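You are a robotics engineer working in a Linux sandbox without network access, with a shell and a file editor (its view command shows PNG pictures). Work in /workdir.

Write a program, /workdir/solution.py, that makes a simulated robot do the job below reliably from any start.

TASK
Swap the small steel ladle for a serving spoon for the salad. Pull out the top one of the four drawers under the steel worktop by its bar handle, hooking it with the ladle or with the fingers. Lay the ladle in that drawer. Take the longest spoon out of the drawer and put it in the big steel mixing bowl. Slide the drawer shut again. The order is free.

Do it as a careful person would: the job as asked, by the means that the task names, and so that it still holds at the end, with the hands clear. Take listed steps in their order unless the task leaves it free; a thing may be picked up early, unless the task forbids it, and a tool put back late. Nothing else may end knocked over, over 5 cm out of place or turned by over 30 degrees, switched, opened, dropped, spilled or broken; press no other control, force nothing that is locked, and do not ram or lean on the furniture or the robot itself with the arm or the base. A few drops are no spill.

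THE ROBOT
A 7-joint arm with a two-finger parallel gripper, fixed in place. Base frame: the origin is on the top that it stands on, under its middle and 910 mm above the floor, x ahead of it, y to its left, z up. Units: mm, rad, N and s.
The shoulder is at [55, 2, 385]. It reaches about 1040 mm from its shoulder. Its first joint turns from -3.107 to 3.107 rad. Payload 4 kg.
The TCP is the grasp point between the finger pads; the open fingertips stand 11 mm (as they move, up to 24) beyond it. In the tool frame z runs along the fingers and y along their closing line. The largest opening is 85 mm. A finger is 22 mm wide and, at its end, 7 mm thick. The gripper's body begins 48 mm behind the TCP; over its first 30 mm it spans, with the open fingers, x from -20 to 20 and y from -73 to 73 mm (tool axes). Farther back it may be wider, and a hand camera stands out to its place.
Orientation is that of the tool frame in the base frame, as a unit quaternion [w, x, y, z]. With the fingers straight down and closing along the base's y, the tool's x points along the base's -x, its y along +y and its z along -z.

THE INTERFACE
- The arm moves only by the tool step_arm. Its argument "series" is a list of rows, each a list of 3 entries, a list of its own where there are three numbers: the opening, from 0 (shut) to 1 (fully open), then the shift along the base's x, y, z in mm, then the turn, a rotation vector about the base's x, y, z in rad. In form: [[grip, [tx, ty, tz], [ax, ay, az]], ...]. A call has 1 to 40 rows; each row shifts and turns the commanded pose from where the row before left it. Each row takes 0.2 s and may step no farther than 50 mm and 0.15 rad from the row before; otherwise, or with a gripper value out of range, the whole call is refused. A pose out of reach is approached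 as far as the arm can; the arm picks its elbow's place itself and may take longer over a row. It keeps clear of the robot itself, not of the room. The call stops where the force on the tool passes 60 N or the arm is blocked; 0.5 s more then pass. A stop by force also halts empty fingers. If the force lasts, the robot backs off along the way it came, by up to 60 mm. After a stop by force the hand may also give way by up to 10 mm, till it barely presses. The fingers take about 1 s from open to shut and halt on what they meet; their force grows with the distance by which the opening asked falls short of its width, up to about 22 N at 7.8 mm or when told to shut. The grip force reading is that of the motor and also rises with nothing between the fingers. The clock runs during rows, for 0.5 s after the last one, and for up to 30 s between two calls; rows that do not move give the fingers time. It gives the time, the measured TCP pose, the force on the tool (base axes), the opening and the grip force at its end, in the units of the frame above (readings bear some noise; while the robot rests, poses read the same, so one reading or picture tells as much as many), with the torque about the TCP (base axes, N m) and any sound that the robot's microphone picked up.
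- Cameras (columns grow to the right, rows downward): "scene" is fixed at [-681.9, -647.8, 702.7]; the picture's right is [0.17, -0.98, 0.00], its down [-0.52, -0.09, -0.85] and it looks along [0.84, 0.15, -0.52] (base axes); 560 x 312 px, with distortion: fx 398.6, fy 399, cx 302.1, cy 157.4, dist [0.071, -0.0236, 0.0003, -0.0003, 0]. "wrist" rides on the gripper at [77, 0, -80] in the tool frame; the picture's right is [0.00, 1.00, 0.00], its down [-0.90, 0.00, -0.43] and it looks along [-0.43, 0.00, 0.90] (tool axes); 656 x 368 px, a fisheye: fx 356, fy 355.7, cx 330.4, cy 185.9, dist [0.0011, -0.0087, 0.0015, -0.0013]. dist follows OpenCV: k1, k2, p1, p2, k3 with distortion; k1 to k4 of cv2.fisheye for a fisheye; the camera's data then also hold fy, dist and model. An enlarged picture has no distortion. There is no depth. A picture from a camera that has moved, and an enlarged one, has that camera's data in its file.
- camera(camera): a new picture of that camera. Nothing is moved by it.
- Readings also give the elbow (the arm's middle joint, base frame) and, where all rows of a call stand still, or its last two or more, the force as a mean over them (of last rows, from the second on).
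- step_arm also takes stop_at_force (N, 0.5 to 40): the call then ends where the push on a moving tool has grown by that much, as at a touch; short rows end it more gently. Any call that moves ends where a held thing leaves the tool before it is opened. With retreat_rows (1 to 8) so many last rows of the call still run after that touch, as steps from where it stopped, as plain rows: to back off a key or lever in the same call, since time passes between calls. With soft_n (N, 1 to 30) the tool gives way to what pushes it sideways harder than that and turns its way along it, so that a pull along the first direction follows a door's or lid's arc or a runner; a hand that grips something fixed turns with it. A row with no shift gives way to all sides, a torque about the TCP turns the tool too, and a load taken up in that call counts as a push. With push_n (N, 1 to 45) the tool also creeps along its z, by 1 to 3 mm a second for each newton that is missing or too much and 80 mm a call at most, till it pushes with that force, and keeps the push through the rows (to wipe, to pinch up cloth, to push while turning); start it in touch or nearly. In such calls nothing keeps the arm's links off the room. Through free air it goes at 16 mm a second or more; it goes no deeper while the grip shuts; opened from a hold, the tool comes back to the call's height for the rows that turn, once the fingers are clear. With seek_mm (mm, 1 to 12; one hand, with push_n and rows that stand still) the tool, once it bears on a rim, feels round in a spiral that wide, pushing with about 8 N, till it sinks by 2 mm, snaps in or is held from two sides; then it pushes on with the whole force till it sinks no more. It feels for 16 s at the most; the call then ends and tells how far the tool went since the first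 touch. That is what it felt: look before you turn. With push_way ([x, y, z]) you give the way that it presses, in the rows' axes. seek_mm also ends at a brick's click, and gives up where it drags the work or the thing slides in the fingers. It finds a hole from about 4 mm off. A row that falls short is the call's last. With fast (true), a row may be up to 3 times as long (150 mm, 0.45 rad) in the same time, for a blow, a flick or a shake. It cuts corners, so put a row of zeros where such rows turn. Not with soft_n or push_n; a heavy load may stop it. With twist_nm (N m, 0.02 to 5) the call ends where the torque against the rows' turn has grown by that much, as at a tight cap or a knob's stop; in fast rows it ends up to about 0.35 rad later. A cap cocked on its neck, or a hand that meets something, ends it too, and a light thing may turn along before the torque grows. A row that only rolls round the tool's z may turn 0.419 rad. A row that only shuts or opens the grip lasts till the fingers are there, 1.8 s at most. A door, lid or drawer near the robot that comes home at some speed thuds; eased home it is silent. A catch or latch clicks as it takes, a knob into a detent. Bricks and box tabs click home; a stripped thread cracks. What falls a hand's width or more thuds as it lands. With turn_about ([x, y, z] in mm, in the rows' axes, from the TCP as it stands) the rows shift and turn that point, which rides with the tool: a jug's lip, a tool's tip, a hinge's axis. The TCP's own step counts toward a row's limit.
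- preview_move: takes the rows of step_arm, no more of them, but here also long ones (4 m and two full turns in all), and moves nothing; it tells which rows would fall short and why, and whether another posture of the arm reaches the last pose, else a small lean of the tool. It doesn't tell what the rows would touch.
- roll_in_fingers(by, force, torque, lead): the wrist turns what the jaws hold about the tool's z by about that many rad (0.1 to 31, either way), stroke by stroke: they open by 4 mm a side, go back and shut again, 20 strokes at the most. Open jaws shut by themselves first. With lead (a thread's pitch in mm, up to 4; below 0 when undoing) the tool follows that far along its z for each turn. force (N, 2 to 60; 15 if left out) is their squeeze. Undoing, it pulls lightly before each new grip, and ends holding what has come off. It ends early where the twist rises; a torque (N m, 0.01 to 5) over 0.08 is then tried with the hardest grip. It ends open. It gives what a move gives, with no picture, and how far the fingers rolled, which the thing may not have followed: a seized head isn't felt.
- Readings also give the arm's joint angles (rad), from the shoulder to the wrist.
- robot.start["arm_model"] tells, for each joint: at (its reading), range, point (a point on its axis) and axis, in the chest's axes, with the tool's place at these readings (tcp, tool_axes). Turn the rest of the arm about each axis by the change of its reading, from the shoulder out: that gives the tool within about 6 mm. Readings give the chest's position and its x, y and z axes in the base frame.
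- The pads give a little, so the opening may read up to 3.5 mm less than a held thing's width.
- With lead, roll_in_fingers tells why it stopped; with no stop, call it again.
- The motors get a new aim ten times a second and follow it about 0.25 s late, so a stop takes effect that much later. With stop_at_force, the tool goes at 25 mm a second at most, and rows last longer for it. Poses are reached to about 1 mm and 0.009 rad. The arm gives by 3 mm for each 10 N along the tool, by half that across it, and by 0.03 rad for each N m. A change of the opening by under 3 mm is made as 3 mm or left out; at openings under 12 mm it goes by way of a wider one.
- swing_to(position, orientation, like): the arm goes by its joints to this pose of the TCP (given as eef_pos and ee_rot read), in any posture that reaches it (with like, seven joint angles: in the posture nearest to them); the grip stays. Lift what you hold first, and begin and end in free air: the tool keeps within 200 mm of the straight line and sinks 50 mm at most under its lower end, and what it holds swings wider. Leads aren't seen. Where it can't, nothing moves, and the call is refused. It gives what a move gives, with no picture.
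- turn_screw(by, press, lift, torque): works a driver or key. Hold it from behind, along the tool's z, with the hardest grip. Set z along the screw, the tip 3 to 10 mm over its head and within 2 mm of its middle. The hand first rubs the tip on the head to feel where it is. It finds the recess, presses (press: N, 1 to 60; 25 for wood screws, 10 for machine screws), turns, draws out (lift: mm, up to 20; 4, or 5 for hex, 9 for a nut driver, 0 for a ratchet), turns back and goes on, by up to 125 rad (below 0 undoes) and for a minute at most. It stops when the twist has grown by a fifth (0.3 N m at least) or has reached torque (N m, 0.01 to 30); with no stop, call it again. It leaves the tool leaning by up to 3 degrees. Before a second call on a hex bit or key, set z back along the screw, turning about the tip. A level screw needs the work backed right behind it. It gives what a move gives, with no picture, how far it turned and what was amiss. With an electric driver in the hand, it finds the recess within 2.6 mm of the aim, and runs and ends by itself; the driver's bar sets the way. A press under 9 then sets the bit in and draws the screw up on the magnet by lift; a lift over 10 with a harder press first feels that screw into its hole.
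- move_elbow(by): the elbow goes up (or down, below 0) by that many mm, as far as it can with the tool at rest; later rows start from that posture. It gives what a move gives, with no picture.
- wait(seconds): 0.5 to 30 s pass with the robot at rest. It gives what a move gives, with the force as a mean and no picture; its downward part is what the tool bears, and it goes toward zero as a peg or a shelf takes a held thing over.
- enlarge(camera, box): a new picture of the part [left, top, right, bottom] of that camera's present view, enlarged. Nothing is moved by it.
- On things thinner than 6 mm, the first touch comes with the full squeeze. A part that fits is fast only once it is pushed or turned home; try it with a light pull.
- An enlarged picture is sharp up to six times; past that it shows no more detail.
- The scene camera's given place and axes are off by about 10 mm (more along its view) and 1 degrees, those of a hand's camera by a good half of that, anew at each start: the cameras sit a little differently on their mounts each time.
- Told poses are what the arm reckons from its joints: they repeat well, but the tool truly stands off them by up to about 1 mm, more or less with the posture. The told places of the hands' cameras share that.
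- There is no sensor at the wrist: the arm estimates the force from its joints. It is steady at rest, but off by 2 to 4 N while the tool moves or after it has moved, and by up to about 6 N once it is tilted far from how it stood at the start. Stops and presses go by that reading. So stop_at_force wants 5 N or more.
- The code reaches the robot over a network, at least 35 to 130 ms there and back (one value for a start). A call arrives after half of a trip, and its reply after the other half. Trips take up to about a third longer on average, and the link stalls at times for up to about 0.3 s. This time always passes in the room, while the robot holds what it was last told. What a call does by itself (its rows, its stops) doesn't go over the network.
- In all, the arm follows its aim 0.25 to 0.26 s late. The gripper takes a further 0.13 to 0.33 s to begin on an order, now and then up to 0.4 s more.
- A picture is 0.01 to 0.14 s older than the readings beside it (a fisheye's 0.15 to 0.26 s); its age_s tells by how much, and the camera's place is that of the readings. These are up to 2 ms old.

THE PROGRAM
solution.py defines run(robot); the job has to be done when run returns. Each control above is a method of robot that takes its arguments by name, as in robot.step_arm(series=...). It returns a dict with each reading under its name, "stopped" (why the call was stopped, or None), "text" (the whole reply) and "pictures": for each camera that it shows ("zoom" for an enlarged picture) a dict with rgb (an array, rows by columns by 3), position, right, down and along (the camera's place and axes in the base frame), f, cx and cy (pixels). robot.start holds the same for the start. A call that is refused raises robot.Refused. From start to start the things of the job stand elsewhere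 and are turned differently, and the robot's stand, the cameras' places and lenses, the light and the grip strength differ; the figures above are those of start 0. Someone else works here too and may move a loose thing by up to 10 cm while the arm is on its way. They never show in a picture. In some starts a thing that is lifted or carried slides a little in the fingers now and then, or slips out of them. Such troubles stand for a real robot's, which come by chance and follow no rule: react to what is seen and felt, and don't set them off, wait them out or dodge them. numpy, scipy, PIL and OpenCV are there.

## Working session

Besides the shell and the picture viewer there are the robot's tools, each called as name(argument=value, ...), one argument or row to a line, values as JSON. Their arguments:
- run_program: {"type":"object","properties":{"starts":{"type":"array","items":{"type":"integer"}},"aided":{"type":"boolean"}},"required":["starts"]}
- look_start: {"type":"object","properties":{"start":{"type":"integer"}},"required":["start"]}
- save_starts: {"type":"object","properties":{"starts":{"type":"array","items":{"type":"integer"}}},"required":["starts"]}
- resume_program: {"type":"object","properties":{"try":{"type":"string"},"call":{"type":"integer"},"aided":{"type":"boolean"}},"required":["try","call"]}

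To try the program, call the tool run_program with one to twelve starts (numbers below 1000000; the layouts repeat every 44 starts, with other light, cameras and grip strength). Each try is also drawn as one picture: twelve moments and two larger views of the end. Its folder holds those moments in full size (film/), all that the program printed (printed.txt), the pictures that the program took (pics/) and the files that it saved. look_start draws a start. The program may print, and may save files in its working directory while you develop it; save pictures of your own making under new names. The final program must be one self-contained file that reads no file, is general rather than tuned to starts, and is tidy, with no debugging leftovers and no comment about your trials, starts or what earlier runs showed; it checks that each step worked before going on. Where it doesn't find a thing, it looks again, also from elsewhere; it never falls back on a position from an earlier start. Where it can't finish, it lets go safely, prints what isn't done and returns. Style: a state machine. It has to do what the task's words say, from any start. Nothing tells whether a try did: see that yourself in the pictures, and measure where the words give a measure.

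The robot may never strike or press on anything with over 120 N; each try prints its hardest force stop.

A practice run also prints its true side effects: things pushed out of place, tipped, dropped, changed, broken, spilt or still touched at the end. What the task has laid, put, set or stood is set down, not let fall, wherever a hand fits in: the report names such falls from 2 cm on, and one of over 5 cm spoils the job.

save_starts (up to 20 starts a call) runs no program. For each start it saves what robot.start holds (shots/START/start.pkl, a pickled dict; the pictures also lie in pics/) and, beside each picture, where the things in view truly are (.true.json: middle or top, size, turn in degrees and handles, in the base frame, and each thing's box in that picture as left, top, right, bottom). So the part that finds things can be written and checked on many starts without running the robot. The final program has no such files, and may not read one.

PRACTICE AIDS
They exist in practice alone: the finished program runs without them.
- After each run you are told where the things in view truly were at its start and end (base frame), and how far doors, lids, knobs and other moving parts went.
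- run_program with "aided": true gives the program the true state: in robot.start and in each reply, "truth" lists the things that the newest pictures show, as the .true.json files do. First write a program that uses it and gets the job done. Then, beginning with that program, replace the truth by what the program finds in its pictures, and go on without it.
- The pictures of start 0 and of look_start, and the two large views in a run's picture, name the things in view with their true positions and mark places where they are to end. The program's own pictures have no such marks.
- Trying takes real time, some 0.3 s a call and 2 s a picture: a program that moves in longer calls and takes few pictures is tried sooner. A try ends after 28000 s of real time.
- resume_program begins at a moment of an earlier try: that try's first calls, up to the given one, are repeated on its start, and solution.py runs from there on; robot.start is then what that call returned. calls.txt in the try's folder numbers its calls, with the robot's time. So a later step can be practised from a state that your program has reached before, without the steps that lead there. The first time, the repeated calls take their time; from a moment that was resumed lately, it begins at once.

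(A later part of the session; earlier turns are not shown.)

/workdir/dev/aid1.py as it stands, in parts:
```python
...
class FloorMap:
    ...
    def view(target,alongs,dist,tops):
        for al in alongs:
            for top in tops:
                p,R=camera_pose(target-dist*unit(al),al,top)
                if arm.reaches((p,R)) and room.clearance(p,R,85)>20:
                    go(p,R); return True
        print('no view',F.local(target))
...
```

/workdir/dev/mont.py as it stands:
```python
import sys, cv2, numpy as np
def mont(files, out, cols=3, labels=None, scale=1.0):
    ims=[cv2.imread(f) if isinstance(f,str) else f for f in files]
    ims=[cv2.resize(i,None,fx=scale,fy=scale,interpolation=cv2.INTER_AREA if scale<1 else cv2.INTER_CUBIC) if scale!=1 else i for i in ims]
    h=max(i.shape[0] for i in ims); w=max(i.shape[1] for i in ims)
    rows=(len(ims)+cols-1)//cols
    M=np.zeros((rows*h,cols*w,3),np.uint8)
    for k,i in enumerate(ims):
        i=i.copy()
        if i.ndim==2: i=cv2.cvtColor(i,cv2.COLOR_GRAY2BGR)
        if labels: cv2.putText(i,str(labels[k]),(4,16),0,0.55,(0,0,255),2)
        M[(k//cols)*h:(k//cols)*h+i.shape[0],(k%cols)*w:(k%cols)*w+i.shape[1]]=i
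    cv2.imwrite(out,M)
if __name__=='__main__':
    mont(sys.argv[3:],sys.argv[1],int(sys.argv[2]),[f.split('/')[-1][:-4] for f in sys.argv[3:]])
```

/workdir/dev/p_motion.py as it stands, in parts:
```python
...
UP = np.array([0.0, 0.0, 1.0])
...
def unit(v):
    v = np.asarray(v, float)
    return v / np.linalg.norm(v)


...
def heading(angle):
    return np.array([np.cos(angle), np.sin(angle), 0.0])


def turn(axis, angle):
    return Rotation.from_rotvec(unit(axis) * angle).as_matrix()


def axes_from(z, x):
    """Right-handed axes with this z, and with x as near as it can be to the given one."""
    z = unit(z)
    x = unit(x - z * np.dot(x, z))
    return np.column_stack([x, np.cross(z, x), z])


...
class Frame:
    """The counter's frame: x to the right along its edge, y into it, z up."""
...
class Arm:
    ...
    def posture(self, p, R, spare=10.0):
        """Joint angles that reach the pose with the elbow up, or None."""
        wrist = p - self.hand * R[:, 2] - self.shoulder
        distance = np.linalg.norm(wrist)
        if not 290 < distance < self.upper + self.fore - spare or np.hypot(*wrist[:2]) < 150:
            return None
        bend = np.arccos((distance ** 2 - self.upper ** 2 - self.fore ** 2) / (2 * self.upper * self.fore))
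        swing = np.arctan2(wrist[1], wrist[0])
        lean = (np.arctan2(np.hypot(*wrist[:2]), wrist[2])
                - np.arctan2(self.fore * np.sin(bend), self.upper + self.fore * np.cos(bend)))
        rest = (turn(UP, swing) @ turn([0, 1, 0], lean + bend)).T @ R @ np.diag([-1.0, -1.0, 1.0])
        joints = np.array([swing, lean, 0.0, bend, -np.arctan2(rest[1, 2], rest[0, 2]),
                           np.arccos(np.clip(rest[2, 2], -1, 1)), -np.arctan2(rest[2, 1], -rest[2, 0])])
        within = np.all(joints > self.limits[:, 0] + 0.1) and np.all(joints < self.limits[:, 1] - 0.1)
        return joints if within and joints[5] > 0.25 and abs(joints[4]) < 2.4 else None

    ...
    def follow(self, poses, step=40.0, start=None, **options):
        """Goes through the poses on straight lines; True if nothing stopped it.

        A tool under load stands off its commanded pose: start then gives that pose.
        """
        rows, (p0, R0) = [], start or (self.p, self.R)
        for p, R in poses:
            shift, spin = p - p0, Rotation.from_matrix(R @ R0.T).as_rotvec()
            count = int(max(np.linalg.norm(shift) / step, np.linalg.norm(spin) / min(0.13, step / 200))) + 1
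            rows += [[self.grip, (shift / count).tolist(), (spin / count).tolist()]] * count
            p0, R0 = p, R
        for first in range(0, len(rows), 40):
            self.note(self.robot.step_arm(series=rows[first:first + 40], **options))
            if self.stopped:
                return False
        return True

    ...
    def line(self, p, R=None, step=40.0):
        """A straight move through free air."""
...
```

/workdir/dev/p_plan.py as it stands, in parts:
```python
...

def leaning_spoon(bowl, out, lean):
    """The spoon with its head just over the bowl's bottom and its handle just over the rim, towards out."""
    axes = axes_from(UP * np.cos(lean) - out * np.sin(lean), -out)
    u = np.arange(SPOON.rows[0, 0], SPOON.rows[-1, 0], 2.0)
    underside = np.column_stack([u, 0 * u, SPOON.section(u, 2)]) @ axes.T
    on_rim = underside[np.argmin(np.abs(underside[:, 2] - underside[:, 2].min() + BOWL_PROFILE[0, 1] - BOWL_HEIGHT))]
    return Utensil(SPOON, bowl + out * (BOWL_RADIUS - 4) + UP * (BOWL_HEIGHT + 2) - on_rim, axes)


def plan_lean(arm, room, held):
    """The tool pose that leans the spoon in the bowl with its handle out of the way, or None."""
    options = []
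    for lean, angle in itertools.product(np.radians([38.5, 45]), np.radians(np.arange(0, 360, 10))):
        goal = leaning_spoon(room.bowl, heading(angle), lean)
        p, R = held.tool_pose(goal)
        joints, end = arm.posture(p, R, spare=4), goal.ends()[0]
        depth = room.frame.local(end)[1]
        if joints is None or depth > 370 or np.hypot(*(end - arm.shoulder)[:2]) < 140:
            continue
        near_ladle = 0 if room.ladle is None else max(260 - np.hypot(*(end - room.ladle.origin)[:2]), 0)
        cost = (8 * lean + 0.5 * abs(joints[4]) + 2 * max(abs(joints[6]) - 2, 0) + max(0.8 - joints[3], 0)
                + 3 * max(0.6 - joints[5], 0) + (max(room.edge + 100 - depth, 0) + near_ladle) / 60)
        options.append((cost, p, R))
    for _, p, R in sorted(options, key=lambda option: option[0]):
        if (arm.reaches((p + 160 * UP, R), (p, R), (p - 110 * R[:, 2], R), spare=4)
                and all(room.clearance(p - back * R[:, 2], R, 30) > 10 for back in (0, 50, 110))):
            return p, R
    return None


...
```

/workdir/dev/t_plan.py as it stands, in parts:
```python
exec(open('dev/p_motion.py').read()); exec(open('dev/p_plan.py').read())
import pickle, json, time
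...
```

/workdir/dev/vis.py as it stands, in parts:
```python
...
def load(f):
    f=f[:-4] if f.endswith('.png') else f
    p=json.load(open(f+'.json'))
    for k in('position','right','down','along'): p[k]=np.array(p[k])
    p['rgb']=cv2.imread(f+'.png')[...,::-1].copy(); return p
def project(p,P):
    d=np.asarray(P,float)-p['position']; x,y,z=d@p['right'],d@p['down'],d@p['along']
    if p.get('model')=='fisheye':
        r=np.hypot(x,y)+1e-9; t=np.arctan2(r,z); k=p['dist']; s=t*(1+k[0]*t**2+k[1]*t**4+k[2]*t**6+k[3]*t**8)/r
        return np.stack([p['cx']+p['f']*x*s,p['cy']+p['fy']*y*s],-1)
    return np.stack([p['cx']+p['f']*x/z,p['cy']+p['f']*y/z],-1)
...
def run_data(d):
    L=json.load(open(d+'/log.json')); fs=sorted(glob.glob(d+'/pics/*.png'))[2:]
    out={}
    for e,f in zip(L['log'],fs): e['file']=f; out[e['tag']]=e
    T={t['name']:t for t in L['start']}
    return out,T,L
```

```bash
cd /workdir; python3 - <<'E'
s=open('dev/p_motion.py').read()
s=s.replace("return joints if within and joints[5] > 0.25 and abs(joints[4]) < 2.4 else None","return joints if within and joints[5] > 0.25 and abs(joints[4]) < 2.4 and abs(joints[6]) < 2.65 else None")
open('dev/p_motion.py','w').write(s)
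E
python3 dev/t_plan.py | awk 'NR%3==1 || NR==8 || NR==26 || NR==17 || /reach/'; cat dev/p_motion.py dev/p_plan.py dev/aid1.py dev/spy.py > solution.py
```

```text
0 -649 [-358, 185] sp [4, -16] -1 38 end [-431, 343] [ 2.1 -0.4  0.8  2.6] ladle [0, 0] 15 1.2
3 -650 [-130, 158] sp [0, 0] -1 38 end [-189, 321] [ 1.5 -0.6  1.1  2.6] ladle [0, 0] 15 0.5
6 -650 [-284, 230] sp [0, -12] -1 38 end [-395, 362] [ 1.8 -0.5  1.   2.6] ladle [-20, -4] 15 1.0
7 550 [-367, 187] sp [0, -4] -1 38 end [-540, 187] [ 0.5 -0.3  0.6  0.3] ladle [-12, 0] 18 0.6
9 -599 [-295, 152] sp [4, -16] -1 38 end [-340, 320] [ 2.  -0.3  0.9  2.6] ladle [24, 0] 11 1.8
12 550 [-282, 143] sp [4, 0] -1 38 end [-414, 254] [ 0.8  0.7  0.7 -1.2] ladle [0, -4] 18 0.5
15 550 [-254, 218] sp [4, 0] -1 38 end [-340, 368] [ 0.8  0.7  0.9 -1.5] ladle [0, 0] 18 0.5
16 -600 [-300, 222] sp [4, -16] -1 38 end [-400, 364] [ 2.  -0.4  0.9  2.6] ladle [-20, 0] 15 2.5
18 -700 [-130, 156] sp [0, -8] -1 38 end [-114, 329] [ 1.3 -0.7  1.1  2.3] ladle [36, 0] 15 0.7
21 -649 [-348, 211] sp [0, -16] -1 38 end [-490, 310] [ 1.9 -0.4  1.   2.6] ladle [-20, 0] 18 1.7
24 649 [-185, 122] sp [0, 0] -1 38 end [-328, 221] [ 0.8  0.8  0.7 -1.3] ladle [0, 0] 15 0.5
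25 -650 [-341, 248] sp [0, -16] -1 38 end [-473, 359] [ 1.9 -0.4  1.   2.6] ladle [-16, 0] 15 1.3
27 -649 [-205, 136] sp [0, -4] -1 38 end [-220, 309] [ 1.8 -0.7  0.9  2.6] ladle [-16, 0] 15 0.5
30 -450 [-62, 120] sp [4, 8] -1 38 end [-78, -51] [ 1.9  0.6  0.9 -2.6] ladle [0, 0] 18 0.8
33 -549 [-267, 154] sp [4, 16] -1 38 end [-223, -12] [ 2.1  0.6  0.8 -2.6] ladle [4, 0] 18 1.8
36 -650 [-130, 158] sp [0, 0] -1 38 end [-189, 321] [ 1.6 -0.7  1.   2.6] ladle [0, 0] 15 0.5
39 550 [-130, 158] sp [4, 0] -1 38 end [-189, 321] [ 1.3  0.9  0.8 -2. ] ladle [20, -4] 18 0.5
42 550 [-268, 269] sp [4, 0] -1 38 end [-431, 209] [ 0.9 -0.6  0.6  1.1] ladle [-4, 0] 18 0.5
```

```bash
cd /workdir; python3 - <<'E'
s=open('dev/p_plan.py').read()
s=s.replace('''def leaning_spoon(bowl, out, lean):''','''def leaning_spoon(bowl, out, lean, roll):''')
s=s.replace("axes = axes_from(UP * np.cos(lean) - out * np.sin(lean), -out)\n    u =","axes = axes_from(UP * np.cos(lean) - out * np.sin(lean), -out) @ turn([1, 0, 0], roll)\n    u =")
s=s.replace('''    for lean, angle in itertools.product(np.radians([38.5, 45]), np.radians(np.arange(0, 360, 10))):
        goal = leaning_spoon(room.bowl, heading(angle), lean)''','''    for lean, roll, angle in itertools.product((0.67, 0.78), (0, 0.17, -0.17, 0.35, -0.35), np.arange(0, 6.28, 0.175)):
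        goal = leaning_spoon(room.bowl, heading(angle), lean, roll)''')
s=s.replace("cost = (8 * lean + 0.5 * abs(joints[4])","cost = (12 * lean + 4 * abs(roll) + 0.5 * abs(joints[4])")
open('dev/p_plan.py','w').write(s)
E
python3 dev/t_plan.py | awk 'NR%6==1 || NR==8 || NR==26 || NR==17 || /reach/'; cat dev/p_motion.py dev/p_plan.py dev/aid1.py dev/spy.py > solution.py
```

```text
0 -649 [-358, 185] sp [0, 0] -1 43 end [-459, 327] [ 1.9 -0.3  1.   2.6] ladle [0, 0] 15 0.7
6 -650 [-284, 230] sp [0, 0] -1 43 end [-396, 361] [ 1.7 -0.4  1.1  2.5] ladle [-20, -4] 15 0.7
7 550 [-367, 187] sp [4, 0] -1 39 end [-518, 271] [ 0.4  0.1  0.7 -0.4] ladle [-12, 0] 18 0.6
12 550 [-282, 143] sp [4, 0] -1 38 end [-415, 251] [ 0.8  0.7  0.7 -1.2] ladle [0, -4] 18 0.6
16 -600 [-300, 222] sp [0, 0] -1 43 end [-401, 363] [ 1.9 -0.4  1.   2.6] ladle [-20, 0] 15 0.6
18 -700 [-130, 156] sp [0, -8] -1 38 end [-115, 328] [ 1.3 -0.7  1.1  2.3] ladle [36, 0] 15 0.7
24 649 [-185, 122] sp [0, 0] -1 38 end [-326, 220] [ 0.8  0.8  0.7 -1.3] ladle [0, 0] 15 0.6
25 -650 [-341, 248] sp [0, 0] -1 43 end [-475, 357] [ 1.8 -0.4  1.   2.6] ladle [-16, 0] 15 0.6
30 -450 [-62, 120] sp [4, 0] -1 39 end [-137, 277] [ 1.8 -0.5  0.9  2.6] ladle [0, 0] 18 0.6
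36 -650 [-130, 158] sp [0, 0] -1 38 end [-189, 319] [ 1.6 -0.7  1.   2.6] ladle [0, 0] 15 0.6
42 550 [-268, 269] sp [4, 0] -1 38 end [-429, 210] [ 0.9 -0.7  0.6  1.1] ladle [-4, 0] 18 0.6
```

run_program(
  starts=[28,30,7,37,0],
  aided=true,
)

```text
start 28: the program ran to its end; ended at 150 s after 102 calls; force stops 0; side effects: none; picture: runs/018_start28/film.png
truly, at the start (base frame, mm): top drawer middle [-77.0, 600.0, -131.0], slid to 0.0 (shut 0.0, open 475.0); sauce ladle middle [24.0, 898.0, 30.0], turned -16.0 degrees; steel mixing bowl middle [51.0, 571.0, 63.0], turned -89.0 degrees
truly, at the end (base frame, mm): top drawer middle [362.0, 600.0, -131.0], slid to 439.2 (shut 0.0, open 475.0); sauce ladle middle [24.0, 898.0, 30.0], turned -16.0 degrees; top drawer inside top [296.0, 600.0, -150.0], turned 90.0 degrees; serving spoon middle [-7.0, 574.0, 84.0], turned 11.0 degrees; steel mixing bowl middle [51.0, 571.0, 63.0], turned -89.0 degrees; fork middle [378.0, 506.0, -139.0], turned -180.0 degrees; soup spoon middle [386.0, 570.0, -140.0], turned -178.0 degrees; fork middle [386.0, 442.0, -139.0], turned 178.0 degrees; soup spoon middle [378.0, 634.0, -140.0], turned 178.0 degrees; honey dipper middle [378.0, 762.0, -138.0], turned -178.0 degrees
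truly, parts that move: top drawer slides from 0 (shut) to 475 (open) mm: 0 at the start, 0 to 439.2 on the way, 439.2 at the end; toaster oven temperature dial turns from 0 (shut) to 270 (open) degrees: 0 at the start, 0 to 0 on the way, 0 at the end; toaster oven door turns from 0 (shut) to 88 (open) degrees: -0 at the start, -0 to -0 on the way, -0 at the end; toaster oven timer dial turns from 0 (shut) to 270 (open) degrees: 0 at the start, 0 to 0 on the way, 0 at the end; second drawer slides from 0 (shut) to 475 (open) mm: 0 at the start, 0 to 0 on the way, 0 at the end; third drawer slides from 0 (shut) to 475 (open) mm: 0 at the start, 0 to 0 on the way, 0 at the end
no view [   0.    0. -113.]
spoon [  98. -218.] [13.  3. 29.] [-0.1 -0.2] grip False 9.5 | [ 0 -1  1] 0 | [-1  1  0] 3 down False | [-2  5  4] 49 rest 58 84.0 38
ladle [298. 144.] [ 15. -15.  33.] [0.  0.6] grip False 0.0 | [  0   0 -76] 0 | [408 202 -99] -1 down False | [408 204 151] 0 | [408 204 150] 0CRASH Trouble('the arm fell short of its aim (out of reach)') ['run:635', 'run:610', 'line:206']

start 30: the program ran to its end; ended at 148 s after 92 calls; force stops 0; side effects: none; picture: runs/018_start30/film.png
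truly, at the start (base frame, mm): top drawer middle [229.0, 408.0, -131.0], slid to 0.0 (shut 0.0, open 475.0); sauce ladle middle [478.0, 498.0, 30.0], turned 87.0 degrees; steel mixing bowl middle [272.0, 276.0, 63.0], turned -140.0 degrees; toaster oven temperature dial middle [-1.0, 455.0, 192.0], turned to 0.0 degrees (shut 0.0, open 270.0); toaster oven timer dial middle [-1.0, 455.0, 94.0], turned to 0.0 degrees (shut 0.0, open 270.0); tongs middle [70.0, 496.0, 15.0], turned 136.0 degrees; toaster oven door middle [-167.0, 310.0, 143.0], turned to -0.0 degrees (shut 0.0, open 88.0)
truly, at the end (base frame, mm): top drawer middle [537.0, 99.0, -131.0], slid to 436.2 (shut 0.0, open 475.0); sauce ladle middle [655.0, 109.0, -120.0], turned -135.0 degrees; top drawer inside top [490.0, 146.0, -150.0], turned 45.0 degrees; serving spoon middle [225.0, 310.0, 84.0], turned -21.0 degrees; steel mixing bowl middle [272.0, 277.0, 63.0], turned -140.0 degrees; honey dipper middle [561.0, 231.0, -138.0], turned 137.0 degrees; soup spoon middle [470.0, 140.0, -140.0], turned 133.0 degrees; soup spoon middle [431.0, 90.0, -140.0], turned 137.0 degrees; fork middle [380.0, 50.0, -139.0], turned 135.0 degrees; fork middle [340.0, -1.0, -139.0], turned 133.0 degrees
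truly, parts that move: top drawer slides from 0 (shut) to 475 (open) mm: 0 at the start, 0 to 436.2 on the way, 436.2 at the end; toaster oven temperature dial turns from 0 (shut) to 270 (open) degrees: 0 at the start, 0 to 0 on the way, 0 at the end; toaster oven timer dial turns from 0 (shut) to 270 (open) degrees: 0 at the start, 0 to 0 on the way, 0 at the end; toaster oven door turns from 0 (shut) to 88 (open) degrees: -0 at the start, -0 to -0 on the way, -0 at the end; second drawer slides from 0 (shut) to 475 (open) mm: 0 at the start, 0 to 0 on the way, 0 at the end; third drawer slides from 0 (shut) to 475 (open) mm: 0 at the start, 0 to 0 on the way, 0 at the end
spoon [ 216. -144.] [11.  7. 32.] [ 0.1 -0.4] grip False 9.6 | [-1  4  4] 66 | [-2  4  4] 38 down False | [-1  4  5] 38 rest 57 84.0 38
ladle [240. 132.] [15.  0. 26.] [0. 0.] grip False 12.3 | [-1 -1 -1] 0 | [ 0 -2 -1] 1 down False | [ 1 -2 -1] 1solution.py:552: RuntimeWarning: invalid value encountered in arccos
  print(' |',np.round(e.axes.T@(np.array(t['centre'])-c)).astype(int),t['tilt']-round(np.degrees(np.arccos(e.axes[2,2]))),end='')
CRASH ValueError('cannot convert float NaN to integer') ['run:635', 'run:607', 'inhand:552']

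start 7: the program ran to its end; ended at 151 s after 101 calls; force stops 0; side effects: none; picture: runs/018_start7/film.png
truly, at the start (base frame, mm): top drawer middle [550.0, -127.0, -131.0], slid to 0.0 (shut 0.0, open 475.0); sauce ladle middle [335.0, -55.0, 30.0], turned -4.0 degrees; steel mixing bowl middle [917.0, -69.0, 63.0], turned 99.0 degrees; toaster oven temperature dial middle [678.0, -323.0, 192.0], turned to 0.0 degrees (shut 0.0, open 270.0); toaster oven timer dial middle [678.0, -323.0, 94.0], turned to 0.0 degrees (shut 0.0, open 270.0); tongs middle [600.0, -301.0, 15.0], turned -89.0 degrees; honey bread middle [288.0, -299.0, 27.0]; large plate middle [292.0, -299.0, 23.0], turned 180.0 degrees; foil sheet middle [290.0, -303.0, 18.0], its own corners [[348.0, -241.0, 19.0], [228.0, -243.0, 18.0], [230.0, -361.0, 19.0], [353.0, -363.0, 20.0]], 100% lying open; chopping board middle [306.0, -297.0, 6.0], turned 180.0 degrees
truly, at the end (base frame, mm): top drawer middle [550.0, 311.0, -131.0], slid to 438.1 (shut 0.0, open 475.0); sauce ladle middle [510.0, 376.0, -120.0], turned -180.0 degrees; top drawer inside top [550.0, 245.0, -150.0], turned 180.0 degrees; serving spoon middle [972.0, -99.0, 85.0], turned 151.0 degrees; steel mixing bowl middle [917.0, -69.0, 63.0], turned 99.0 degrees; honey dipper middle [440.0, 193.0, -138.0], turned -88.0 degrees; soup spoon middle [568.0, 193.0, -140.0], turned -92.0 degrees; soup spoon middle [632.0, 201.0, -140.0], turned -88.0 degrees
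truly, parts that move: top drawer slides from 0 (shut) to 475 (open) mm: 0 at the start, 0 to 438.1 on the way, 438.1 at the end; toaster oven temperature dial turns from 0 (shut) to 270 (open) degrees: 0 at the start, 0 to 0 on the way, 0 at the end; toaster oven timer dial turns from 0 (shut) to 270 (open) degrees: 0 at the start, 0 to 0 on the way, 0 at the end; toaster oven door turns from 0 (shut) to 88 (open) degrees: -0 at the start, -0 to -0 on the way, -0 at the end; second drawer slides from 0 (shut) to 475 (open) mm: 0 at the start, 0 to 0 on the way, 0 at the end; third drawer slides from 0 (shut) to 475 (open) mm: 0 at the start, 0 to 0 on the way, 0 at the end; induction hob heat dial turns from 210 (shut) to 0 (open) degrees: 210 at the start, 210 to 210 on the way, 210 at the end
spoon [ 46. -83.] [11. -0. 27.] [ 0.1 -0. ] grip False 9.6 | [0 0 1] 1 | [1 0 1] 1 down False | [0 0 1] 0 rest 63 85.0 39
ladle [215. 173.] [18.  0. 27.] [-0.2  0. ] grip False 12.5 | [-1 -1  0] 1 | [ 0 -1  0] 0 down False | [ 0 -1  0] 1 | [0 2 0] 4CRASH Trouble('the arm fell short of its aim (out of reach)') ['run:635', 'run:610', 'line:206']

start 37: the program ran to its end; ended at 141 s after 93 calls; force stops 0; side effects: none; picture: runs/018_start37/film.png
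truly, at the start (base frame, mm): top drawer middle [750.0, 127.0, -131.0], slid to 0.0 (shut 0.0, open 475.0); sauce ladle middle [959.0, 45.0, 30.0], turned 150.0 degrees; steel mixing bowl middle [448.0, 31.0, 63.0], turned -79.0 degrees; toaster oven temperature dial middle [622.0, 323.0, 192.0], turned to 0.0 degrees (shut 0.0, open 270.0)
truly, at the end (base frame, mm): top drawer middle [750.0, -217.0, -131.0], slid to 344.0 (shut 0.0, open 475.0); sauce ladle middle [740.0, -292.0, -120.0], turned 180.0 degrees; top drawer inside top [750.0, -151.0, -150.0], turned 0.0 degrees; serving spoon middle [470.0, 89.0, 85.0], turned -108.0 degrees; steel mixing bowl middle [448.0, 31.0, 63.0], turned -79.0 degrees; fork middle [604.0, -112.0, -139.0], turned 90.0 degrees; soup spoon middle [668.0, -120.0, -140.0], turned 92.0 degrees; fork middle [540.0, -120.0, -139.0], turned 88.0 degrees; soup spoon middle [732.0, -112.0, -140.0], turned 88.0 degrees; honey dipper middle [860.0, -112.0, -138.0], turned 92.0 degrees
truly, parts that move: top drawer slides from 0 (shut) to 475 (open) mm: 0 at the start, 0 to 344 on the way, 344 at the end; toaster oven temperature dial turns from 0 (shut) to 270 (open) degrees: 0 at the start, 0 to 0 on the way, 0 at the end; toaster oven door turns from 0 (shut) to 88 (open) degrees: -0 at the start, -0 to -0 on the way, -0 at the end; toaster oven timer dial turns from 0 (shut) to 270 (open) degrees: 0 at the start, 0 to 0 on the way, 0 at the end; second drawer slides from 0 (shut) to 475 (open) mm: 0 at the start, 0 to 0 on the way, 0 at the end; third drawer slides from 0 (shut) to 475 (open) mm: 0 at the start, 0 to 0 on the way, 0 at the end; induction hob heat dial turns from 210 (shut) to 0 (open) degrees: 210 at the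 start, 210 to 210 on the way, 210 at the end
spoon [46. -2.] [-31.   6.  30.] [ 0.1 -0.3] grip False 12.7 | [-1  0  1] 1 | [-1  1  0] 1 down False | [-1  1  0] 1 rest 62 85.0 39
ladle [209. 163.] [27.  1. 27.] [-0.6 -0.1] grip False 12.5 | [ 0 -1  0] 1 | [ 0 -2  0] 1 down False | [-1 -1  1] 1solution.py:552: RuntimeWarning: invalid value encountered in arccos
  print(' |',np.round(e.axes.T@(np.array(t['centre'])-c)).astype(int),t['tilt']-round(np.degrees(np.arccos(e.axes[2,2]))),end='')
CRASH ValueError('cannot convert float NaN to integer') ['run:635', 'run:607', 'inhand:552']

start 0: the program ran to its end; ended at 158 s after 107 calls; force stops 0; side effects: none; picture: runs/018_start0/film.png
truly, at the start (base frame, mm): top drawer middle [549.0, -370.0, -131.0], slid to 0.0 (shut 0.0, open 475.0); sauce ladle middle [613.0, -463.0, 30.0], turned 138.0 degrees; steel mixing bowl middle [254.0, -158.0, 63.0], turned 144.0 degrees
truly, at the end (base frame, mm): top drawer middle [549.0, -370.0, -131.0], slid to 0.0 (shut 0.0, open 475.0); sauce ladle middle [457.0, -293.0, -120.0], turned -135.0 degrees; serving spoon middle [195.0, -157.0, 84.0], turned -16.0 degrees; steel mixing bowl middle [253.0, -158.0, 63.0], turned 144.0 degrees; second drawer middle [549.0, -370.0, -275.0], slid to 0.0 (shut 0.0, open 475.0); soup spoon middle [505.0, -298.0, -140.0], turned 47.0 degrees; fork middle [464.0, -245.0, -139.0], turned 43.0 degrees; soup spoon middle [556.0, -338.0, -140.0], turned 43.0 degrees; fork middle [415.0, -207.0, -139.0], turned 43.0 degrees; honey dipper middle [647.0, -427.0, -138.0], turned 47.0 degrees; third drawer middle [549.0, -370.0, -418.0], slid to 0.0 (shut 0.0, open 475.0)
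truly, parts that move: top drawer slides from 0 (shut) to 475 (open) mm: 0 at the start, 0 to 383.3 on the way, 0 at the end; toaster oven temperature dial turns from 0 (shut) to 270 (open) degrees: 0 at the start, 0 to 0 on the way, 0 at the end; toaster oven door turns from 0 (shut) to 88 (open) degrees: -0 at the start, -0 to -0 on the way, -0 at the end; toaster oven timer dial turns from 0 (shut) to 270 (open) degrees: 0 at the start, 0 to 0 on the way, 0 at the end; second drawer slides from 0 (shut) to 475 (open) mm: 0 at the start, 0 to 0 on the way, 0 at the end; third drawer slides from 0 (shut) to 475 (open) mm: 0 at the start, 0 to 0 on the way, 0 at the end; induction hob heat dial turns from 210 (shut) to 0 (open) degrees: 210 at the start, 210 to 210 on the way, 210 at the end
spoon [-100. -284.] [ 13. -11.  33.] [-0.1  0.5] grip False 2.5 | [-2 -6  8] 55 | [-2 -8  9] 31 down False | [-3 -4  2] 31 rest 58 84.0 38
ladle [111. 224.] [15. -0. 26.] [0. 0.] grip False 12.3 | [ 0 -1  0] 0 | [ 2 -2  3] 4 down False | [ 2 -1  2] 3 | [0 0 0] 5shut False [-0. -1.  0.]
```

```bash
cd /workdir; tail -n 6 runs/018_start7/spy.txt | cut -c1-420; echo; tail -n 4 runs/018_start28/spy.txt | cut -c1-420; grep -h -c swing_to runs/018_*/spy.txt
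```

```text
96 camera {'camera': 'wrist'}
97 enlarge {'camera': 'wrist', 'box': [146, 0, 514, 368]}
98 step_arm {'n': 1, 'd': [0, 0, 0], 'g': 0.0} -> t146.9 [520.0, 277.0, 245.0] F[0.2, 1.1, -1.0] o0.0 q[0.48, 0.48, -0.08, 1.93, 0.11, 0.29, -0.09] ['mean force: [0.25, 1.25, -1.06]']
99 step_arm {'n': 12, 'd': [-32.0, 307.0, -272.0], 'g': 0.0} -> t149.8 [487.5, 583.8, -28.1] F[-0.4, -0.7, 0.4] o0.0 q[1.06, 1.41, -0.01, 0.8, 0.44, 0.8, 0.21] []
100 step_arm {'n': 1, 'd': [0.0, 0.0, -39.0], 'g': 0.0} -> t150.6 [489.9, 587.6, -63.3] F[1.2, -0.6, 0.3] o0.0 q[1.06, 1.49, -0.01, 0.73, 0.44, 0.79, 0.21] []
101 step_arm {'n': 1, 'd': [-2.0, -4.0, -4.0], 'g': 0.0} -> t151.3 [486.1, 580.7, -71.6] F[-0.1, -0.2, -0.3] o0.0 q[1.06, 1.5, -0.01, 0.74, 0.44, 0.78, 0.21] []

99 step_arm {'n': 1, 'd': [0, 0, 0], 'g': 0.0} -> t145.3 [329.9, 566.9, 244.4] F[0.0, 0.1, -0.6] o0.0 q[0.97, 0.66, -0.25, 1.61, 0.35, 0.46, -0.29] ['mean force: [0.06, 0.23, -0.68]']
100 step_arm {'n': 12, 'd': [304.0, -30.0, -272.0], 'g': 0.0} -> t148.5 [634.1, 536.9, -28.2] F[0.8, -0.7, -0.4] o0.0 q[0.49, 1.56, -0.4, 0.56, -0.11, 0.78, -0.38] []
101 step_arm {'n': 1, 'd': [-0.0, 0.0, -40.0], 'g': 0.0} -> t149.2 [636.3, 538.8, -63.2] F[1.2, -0.5, 2.6] o0.0 q[0.51, 1.65, -0.4, 0.48, -0.11, 0.77, -0.35] []
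102 step_arm {'n': 1, 'd': [-2.0, -2.0, -5.0], 'g': 0.0} -> t149.9 [630.8, 535.2, -72.1] F[0.1, 0.3, -0.1] o0.0 q[0.51, 1.66, -0.39, 0.47, -0.11, 0.79, -0.36] []
3
3
2
1
3
```

```bash
cd /workdir; cat > /tmp/e.py <<'E'
import sys; sys.path.insert(0,'dev')
from vis import *; from mont import mont
ims=[]
for r,tag in(('018_start28','topnearz'),('018_start0','drawerz'),('018_start7','nearBz')):
    D,T,L=run_data('runs/'+r); e=D[tag]; pic=load(e['file']); p=np.array(e['p']); R=np.array(e['R'])
    im=cv2.resize(pic['rgb'][400:656,:,::-1],None,fx=2,fy=2,interpolation=cv2.INTER_CUBIC); im=(255*(im/255.)**.6).astype(np.uint8)
    for s in(1,-1):
        box=np.array([[x,s*y,z] for x in(11,-11) for y in(42.5,49.5) for z in(11,-26)])
        uv=(project(pic,p+box@R.T)-[0,400])*2+.5
        for a,b in((0,1),(2,3),(0,2),(1,3),(0,4),(4,5),(1,5)):
            cv2.line(im,tuple(np.round(uv[a]).astype(int)),tuple(np.round(uv[b]).astype(int)),(0,255,0),1)
    ims.append(im); print(pic['f'],pic['cx'],pic['cy'],R.T@(pic['position']-p),(R.T@pic['along']).round(4),e['opening'])
mont(ims,'dev/m.png',1,scale=.85)
E
python3 /tmp/e.py
```

```text
514.7 328.7 332.0 [ 76.42371312   0.11551931 -80.41083713] [-0.4309 -0.0018  0.9024] 85.2
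514.7 328.7 332.0 [ 76.64921416  -0.47976304 -81.19783123] [-0.4283 -0.0016  0.9037] 85.1
514.7 328.7 332.0 [ 76.81910685   0.89260601 -80.59428068] [-4.299e-01 -5.000e-04  9.029e-01] 85.3
```

View /workdir/dev/m.png

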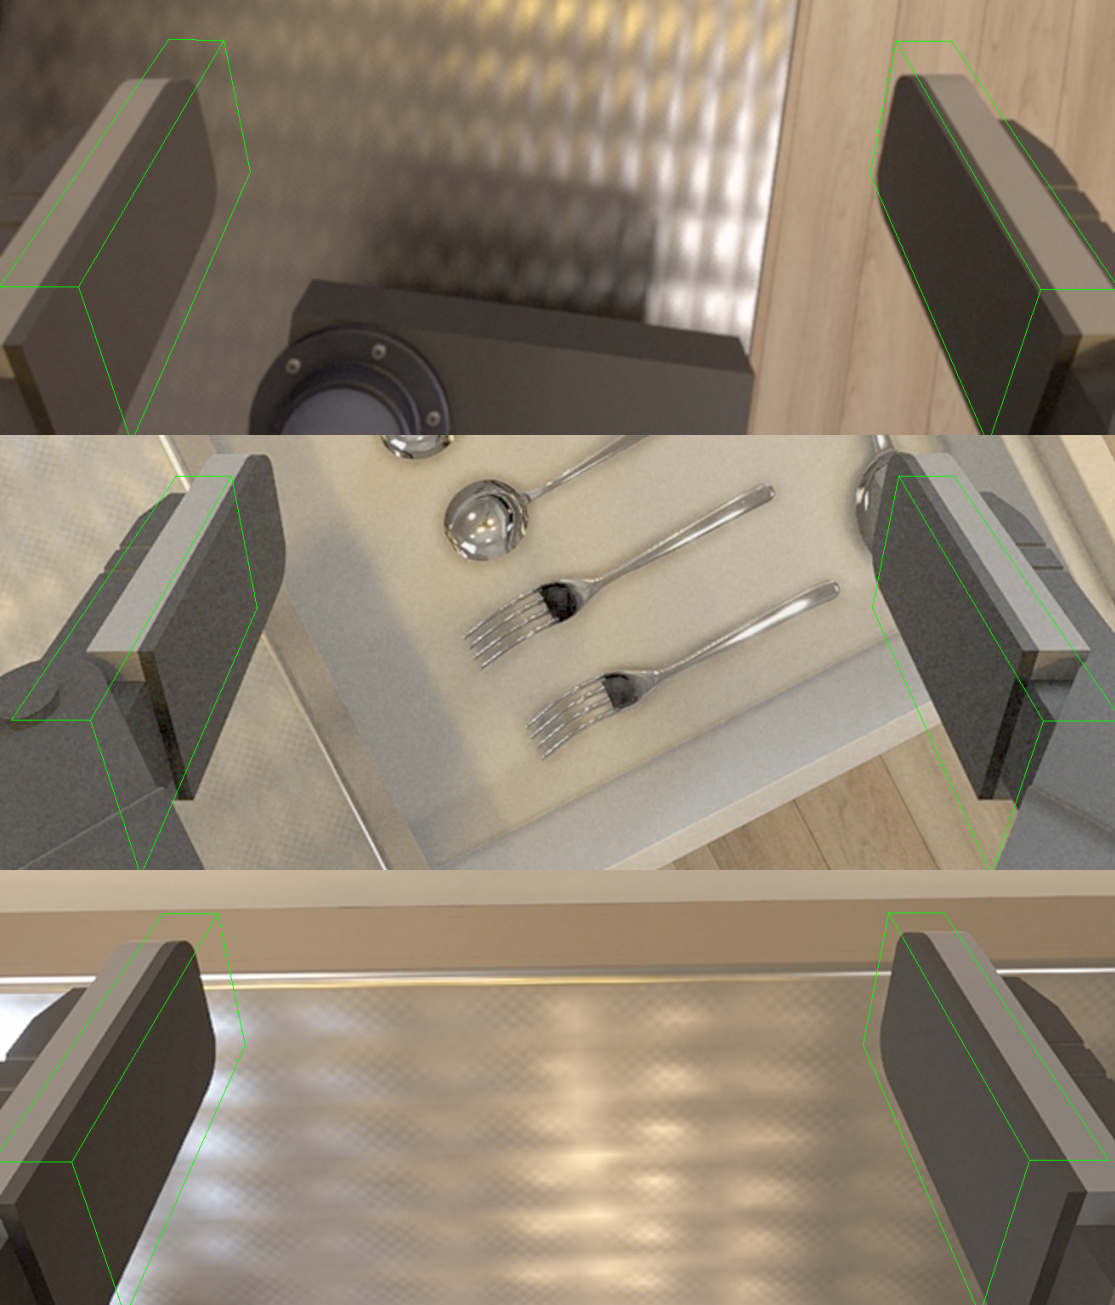

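```bash
cd /workdir; python3 - <<'E'
s=open('dev/p_motion.py').read()
s=s.replace('''        for first in range(0, len(rows), 40):''','''        rows += [[self.grip, [0, 0, 0], [0, 0, 0]]] * 2
        for first in range(0, len(rows), 40):''')
open('dev/p_motion.py','w').write(s)
E
cat runs/018_start0/pics/002_wrist.json | head -c 600; echo; python3 -c "
import pickle; s=pickle.load(open('shots/0/start.pkl','rb')); print({k:(type(v).__name__, getattr(v,'shape',None)) for k,v in s['pictures']['wrist'].items()}, s['pictures']['wrist']['model'])"
cat > dev/p_see.py <<'E'


# ---------------------------------------------------------------- pictures

class Outline:
    """Points along curves, each with the curve's direction there and the number of the part that it belongs to."""

    def __init__(self, *parts, spacing=4.0):
        rows = []
        for number, curves in enumerate(parts):
            for curve in map(np.array, curves):
                run = np.append(0, np.cumsum(np.linalg.norm(np.diff(curve, axis=0), axis=1)))
                marks = np.linspace(0, run[-1], int(run[-1] / spacing) + 2)
                knots = np.column_stack([np.interp(marks, run, column) for column in curve.T])
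                rows += [(*(a + b) / 2, *unit(b - a), number) for a, b in zip(knots, knots[1:])]
        rows = np.array(rows, np.float32)
        self.points, self.tangents, self.parts = rows[:, :3], rows[:, 3:6], rows[:, 6].astype(int)


def circle(centre, a, b, radius):
    angles = np.linspace(0, 2 * np.pi, 49)[:, None]
    return np.asarray(centre) + radius * (np.cos(angles) * np.asarray(a) + np.sin(angles) * np.asarray(b))


class Picture:
    """A picture of the hand camera, turned into a field that tells where sharp edges are and how they run."""

    def __init__(self, data, tool, mount):
        self.data, self.tool = data, tool
        self.set_mount(mount)
        light = np.log(data["rgb"].astype(np.float32) + 12)
        detail = cv2.GaussianBlur(light, (0, 0), 0.7) - 0.85 * cv2.GaussianBlur(light, (0, 0), 2.0)
        gx, gy = (cv2.Scharr(detail, cv2.CV_32F, *order) / 32 for order in ((1, 0), (0, 1)))
        field = cv2.GaussianBlur(np.dstack([(gx * gx - gy * gy).mean(2), (2 * gx * gy).mean(2)]), (0, 0), 0.6)
        energy = np.linalg.norm(field, axis=2, keepdims=True)
        self.fields = {0: field / (energy + max(6 * np.median(energy), 1e-4))}

    def set_mount(self, mount):
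        """Corrects the told place of the camera by a shift along its own axes and a roll about its view."""
        axes = np.column_stack([self.data[name] for name in ("right", "down", "along")])
        self.eye = (self.data["position"] + axes @ mount[:3]).astype(np.float32)
        self.axes = (axes @ turn(UP, mount[3])).astype(np.float32)

    def project(self, points):
        data = self.data
        x, y, z = np.moveaxis((np.asarray(points, np.float32) - self.eye) @ self.axes, -1, 0)
        if data.get("model") == "fisheye":
            off_axis = np.hypot(x, y) + 1e-6
            angle = np.arctan2(off_axis, z)
            scale = angle * np.polyval(np.float32([*data["dist"][::-1], 1]), angle * angle) / off_axis
        else:
            scale = 1 / np.maximum(z, 1e-3)
        return data["cx"] + data["f"] * x * scale, data["cy"] + data.get("fy", data["f"]) * y * scale

    @staticmethod
    def sample(image, u, v):
        flat = [np.float32(c).reshape(-1, u.shape[-1]) for c in (u, v)]
        chunks = [cv2.remap(image, flat[0][i:i + 30000], flat[1][i:i + 30000], cv2.INTER_LINEAR)
                  for i in range(0, len(flat[0]), 30000)]
        return np.concatenate(chunks).reshape(u.shape + image.shape[2:])

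    def agreement(self, points, tangents, blur=0):
        """For each point, from -1 to 1, how well an edge there runs along its tangent; blur is in pixels."""
        if blur not in self.fields:
            self.fields[blur] = cv2.GaussianBlur(self.fields[0], (0, 0), blur) * (1 + blur / 3)
        u, v = self.project(points)
        du, dv = np.subtract(self.project(points + tangents), (u, v))
        field = self.sample(self.fields[blur], u, v)
        return (field[..., 0] * (dv * dv - du * du) - field[..., 1] * 2 * du * dv) / (du * du + dv * dv + 1e-9)


def climb(score, start, steps):
    """The nearest peak of score, and its height."""
    start, steps = np.array(start, float), np.array(steps, float)
    simplex = np.vstack([np.zeros(len(start)), np.eye(len(start))])
    best = optimize.minimize(lambda x: -score(start + x * steps), simplex[0], method="Nelder-Mead",
                             options=dict(initial_simplex=simplex, xatol=0.05, fatol=1e-3, maxfev=300))
    return start + best.x * steps, -best.fun


def grid(*ranges):
    return np.stack(np.meshgrid(*(np.arange(*r) for r in ranges), indexing="ij"), axis=-1).astype(np.float32)
E
cat > dev/lib.py <<'E'
import sys,json,glob,pickle,time,os
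for f in('p_motion','p_plan','p_see'): exec(open(f'/workdir/dev/{f}.py').read())
sys.path.insert(0,'/workdir/dev')
from vis import load,run_data
from mont import mont
def pic_of(e,mount=np.zeros(4)):
    d=load(e['file']); d={k:v for k,v in d.items() if v is not None}
    return Picture(d,(np.array(e['p']),np.array(e['R']),e['opening']),mount)
def draw(pic,P,im=None,col=(0,255,0),k=1):
    if im is None: im=cv2.resize(pic.data['rgb'][...,::-1],None,fx=k,fy=k,interpolation=cv2.INTER_CUBIC)
    for u,v in zip(*pic.project(P)):
        if abs(u)<5e3 and abs(v)<5e3: cv2.circle(im,(int(round((u+.5)*k-.5)),int(round((v+.5)*k-.5))),1 if k>1 else 0,col,-1)
    return im
def field_image(pic,blur=0):
    f=pic.fields[blur]; h=(np.arctan2(f[...,1],f[...,0])%(2*np.pi))/2/np.pi*180
    return cv2.cvtColor(np.dstack([h,np.full_like(h,200),np.clip(np.linalg.norm(f,axis=2),0,1)*255]).astype(np.uint8),cv2.COLOR_HSV2BGR)
def true_frame(T):
    d=T['top drawer']; return Frame(d['handles'][0],-np.array(d['axis']))
E
cat > /tmp/f.py <<'E'
exec(open('/workdir/dev/lib.py').read())
ims=[]
for r,tag in(('018_start28','topnearz'),('018_start0','drawerz'),('018_start7','topnearz'),('018_start37','topfarz'),('018_start30','pre_ladlez'),('018_start0','nearAz')):
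    D,T,L=run_data('runs/'+r); p=pic_of(D[tag]); ims.append(field_image(p))
mont(ims,'dev/m.png',3,scale=.75)
E
python3 /tmp/f.py
```

```text
{"position": [245.4, -352.5, 530.7], "right": [-0.8879, -0.46, 0.0056], "down": [-0.46, 0.8879, -0.0037], "along": [-0.0033, -0.0059, -1.0], "f": 356.0, "cx": 330.4, "cy": 185.9, "fy": 355.7, "dist": [0.0011, -0.0087, 0.0015, -0.0013], "model": "fisheye", "age_s": 0.233}
{'position': ('ndarray', (3,)), 'right': ('ndarray', (3,)), 'down': ('ndarray', (3,)), 'along': ('ndarray', (3,)), 'f': ('float', None), 'cx': ('float', None), 'cy': ('float', None), 'fy': ('float', None), 'dist': ('ndarray', (4,)), 'model': ('str', None), 'age_s': ('float', None), 'rgb': ('ndarray', (368, 656, 3))} fisheye
```

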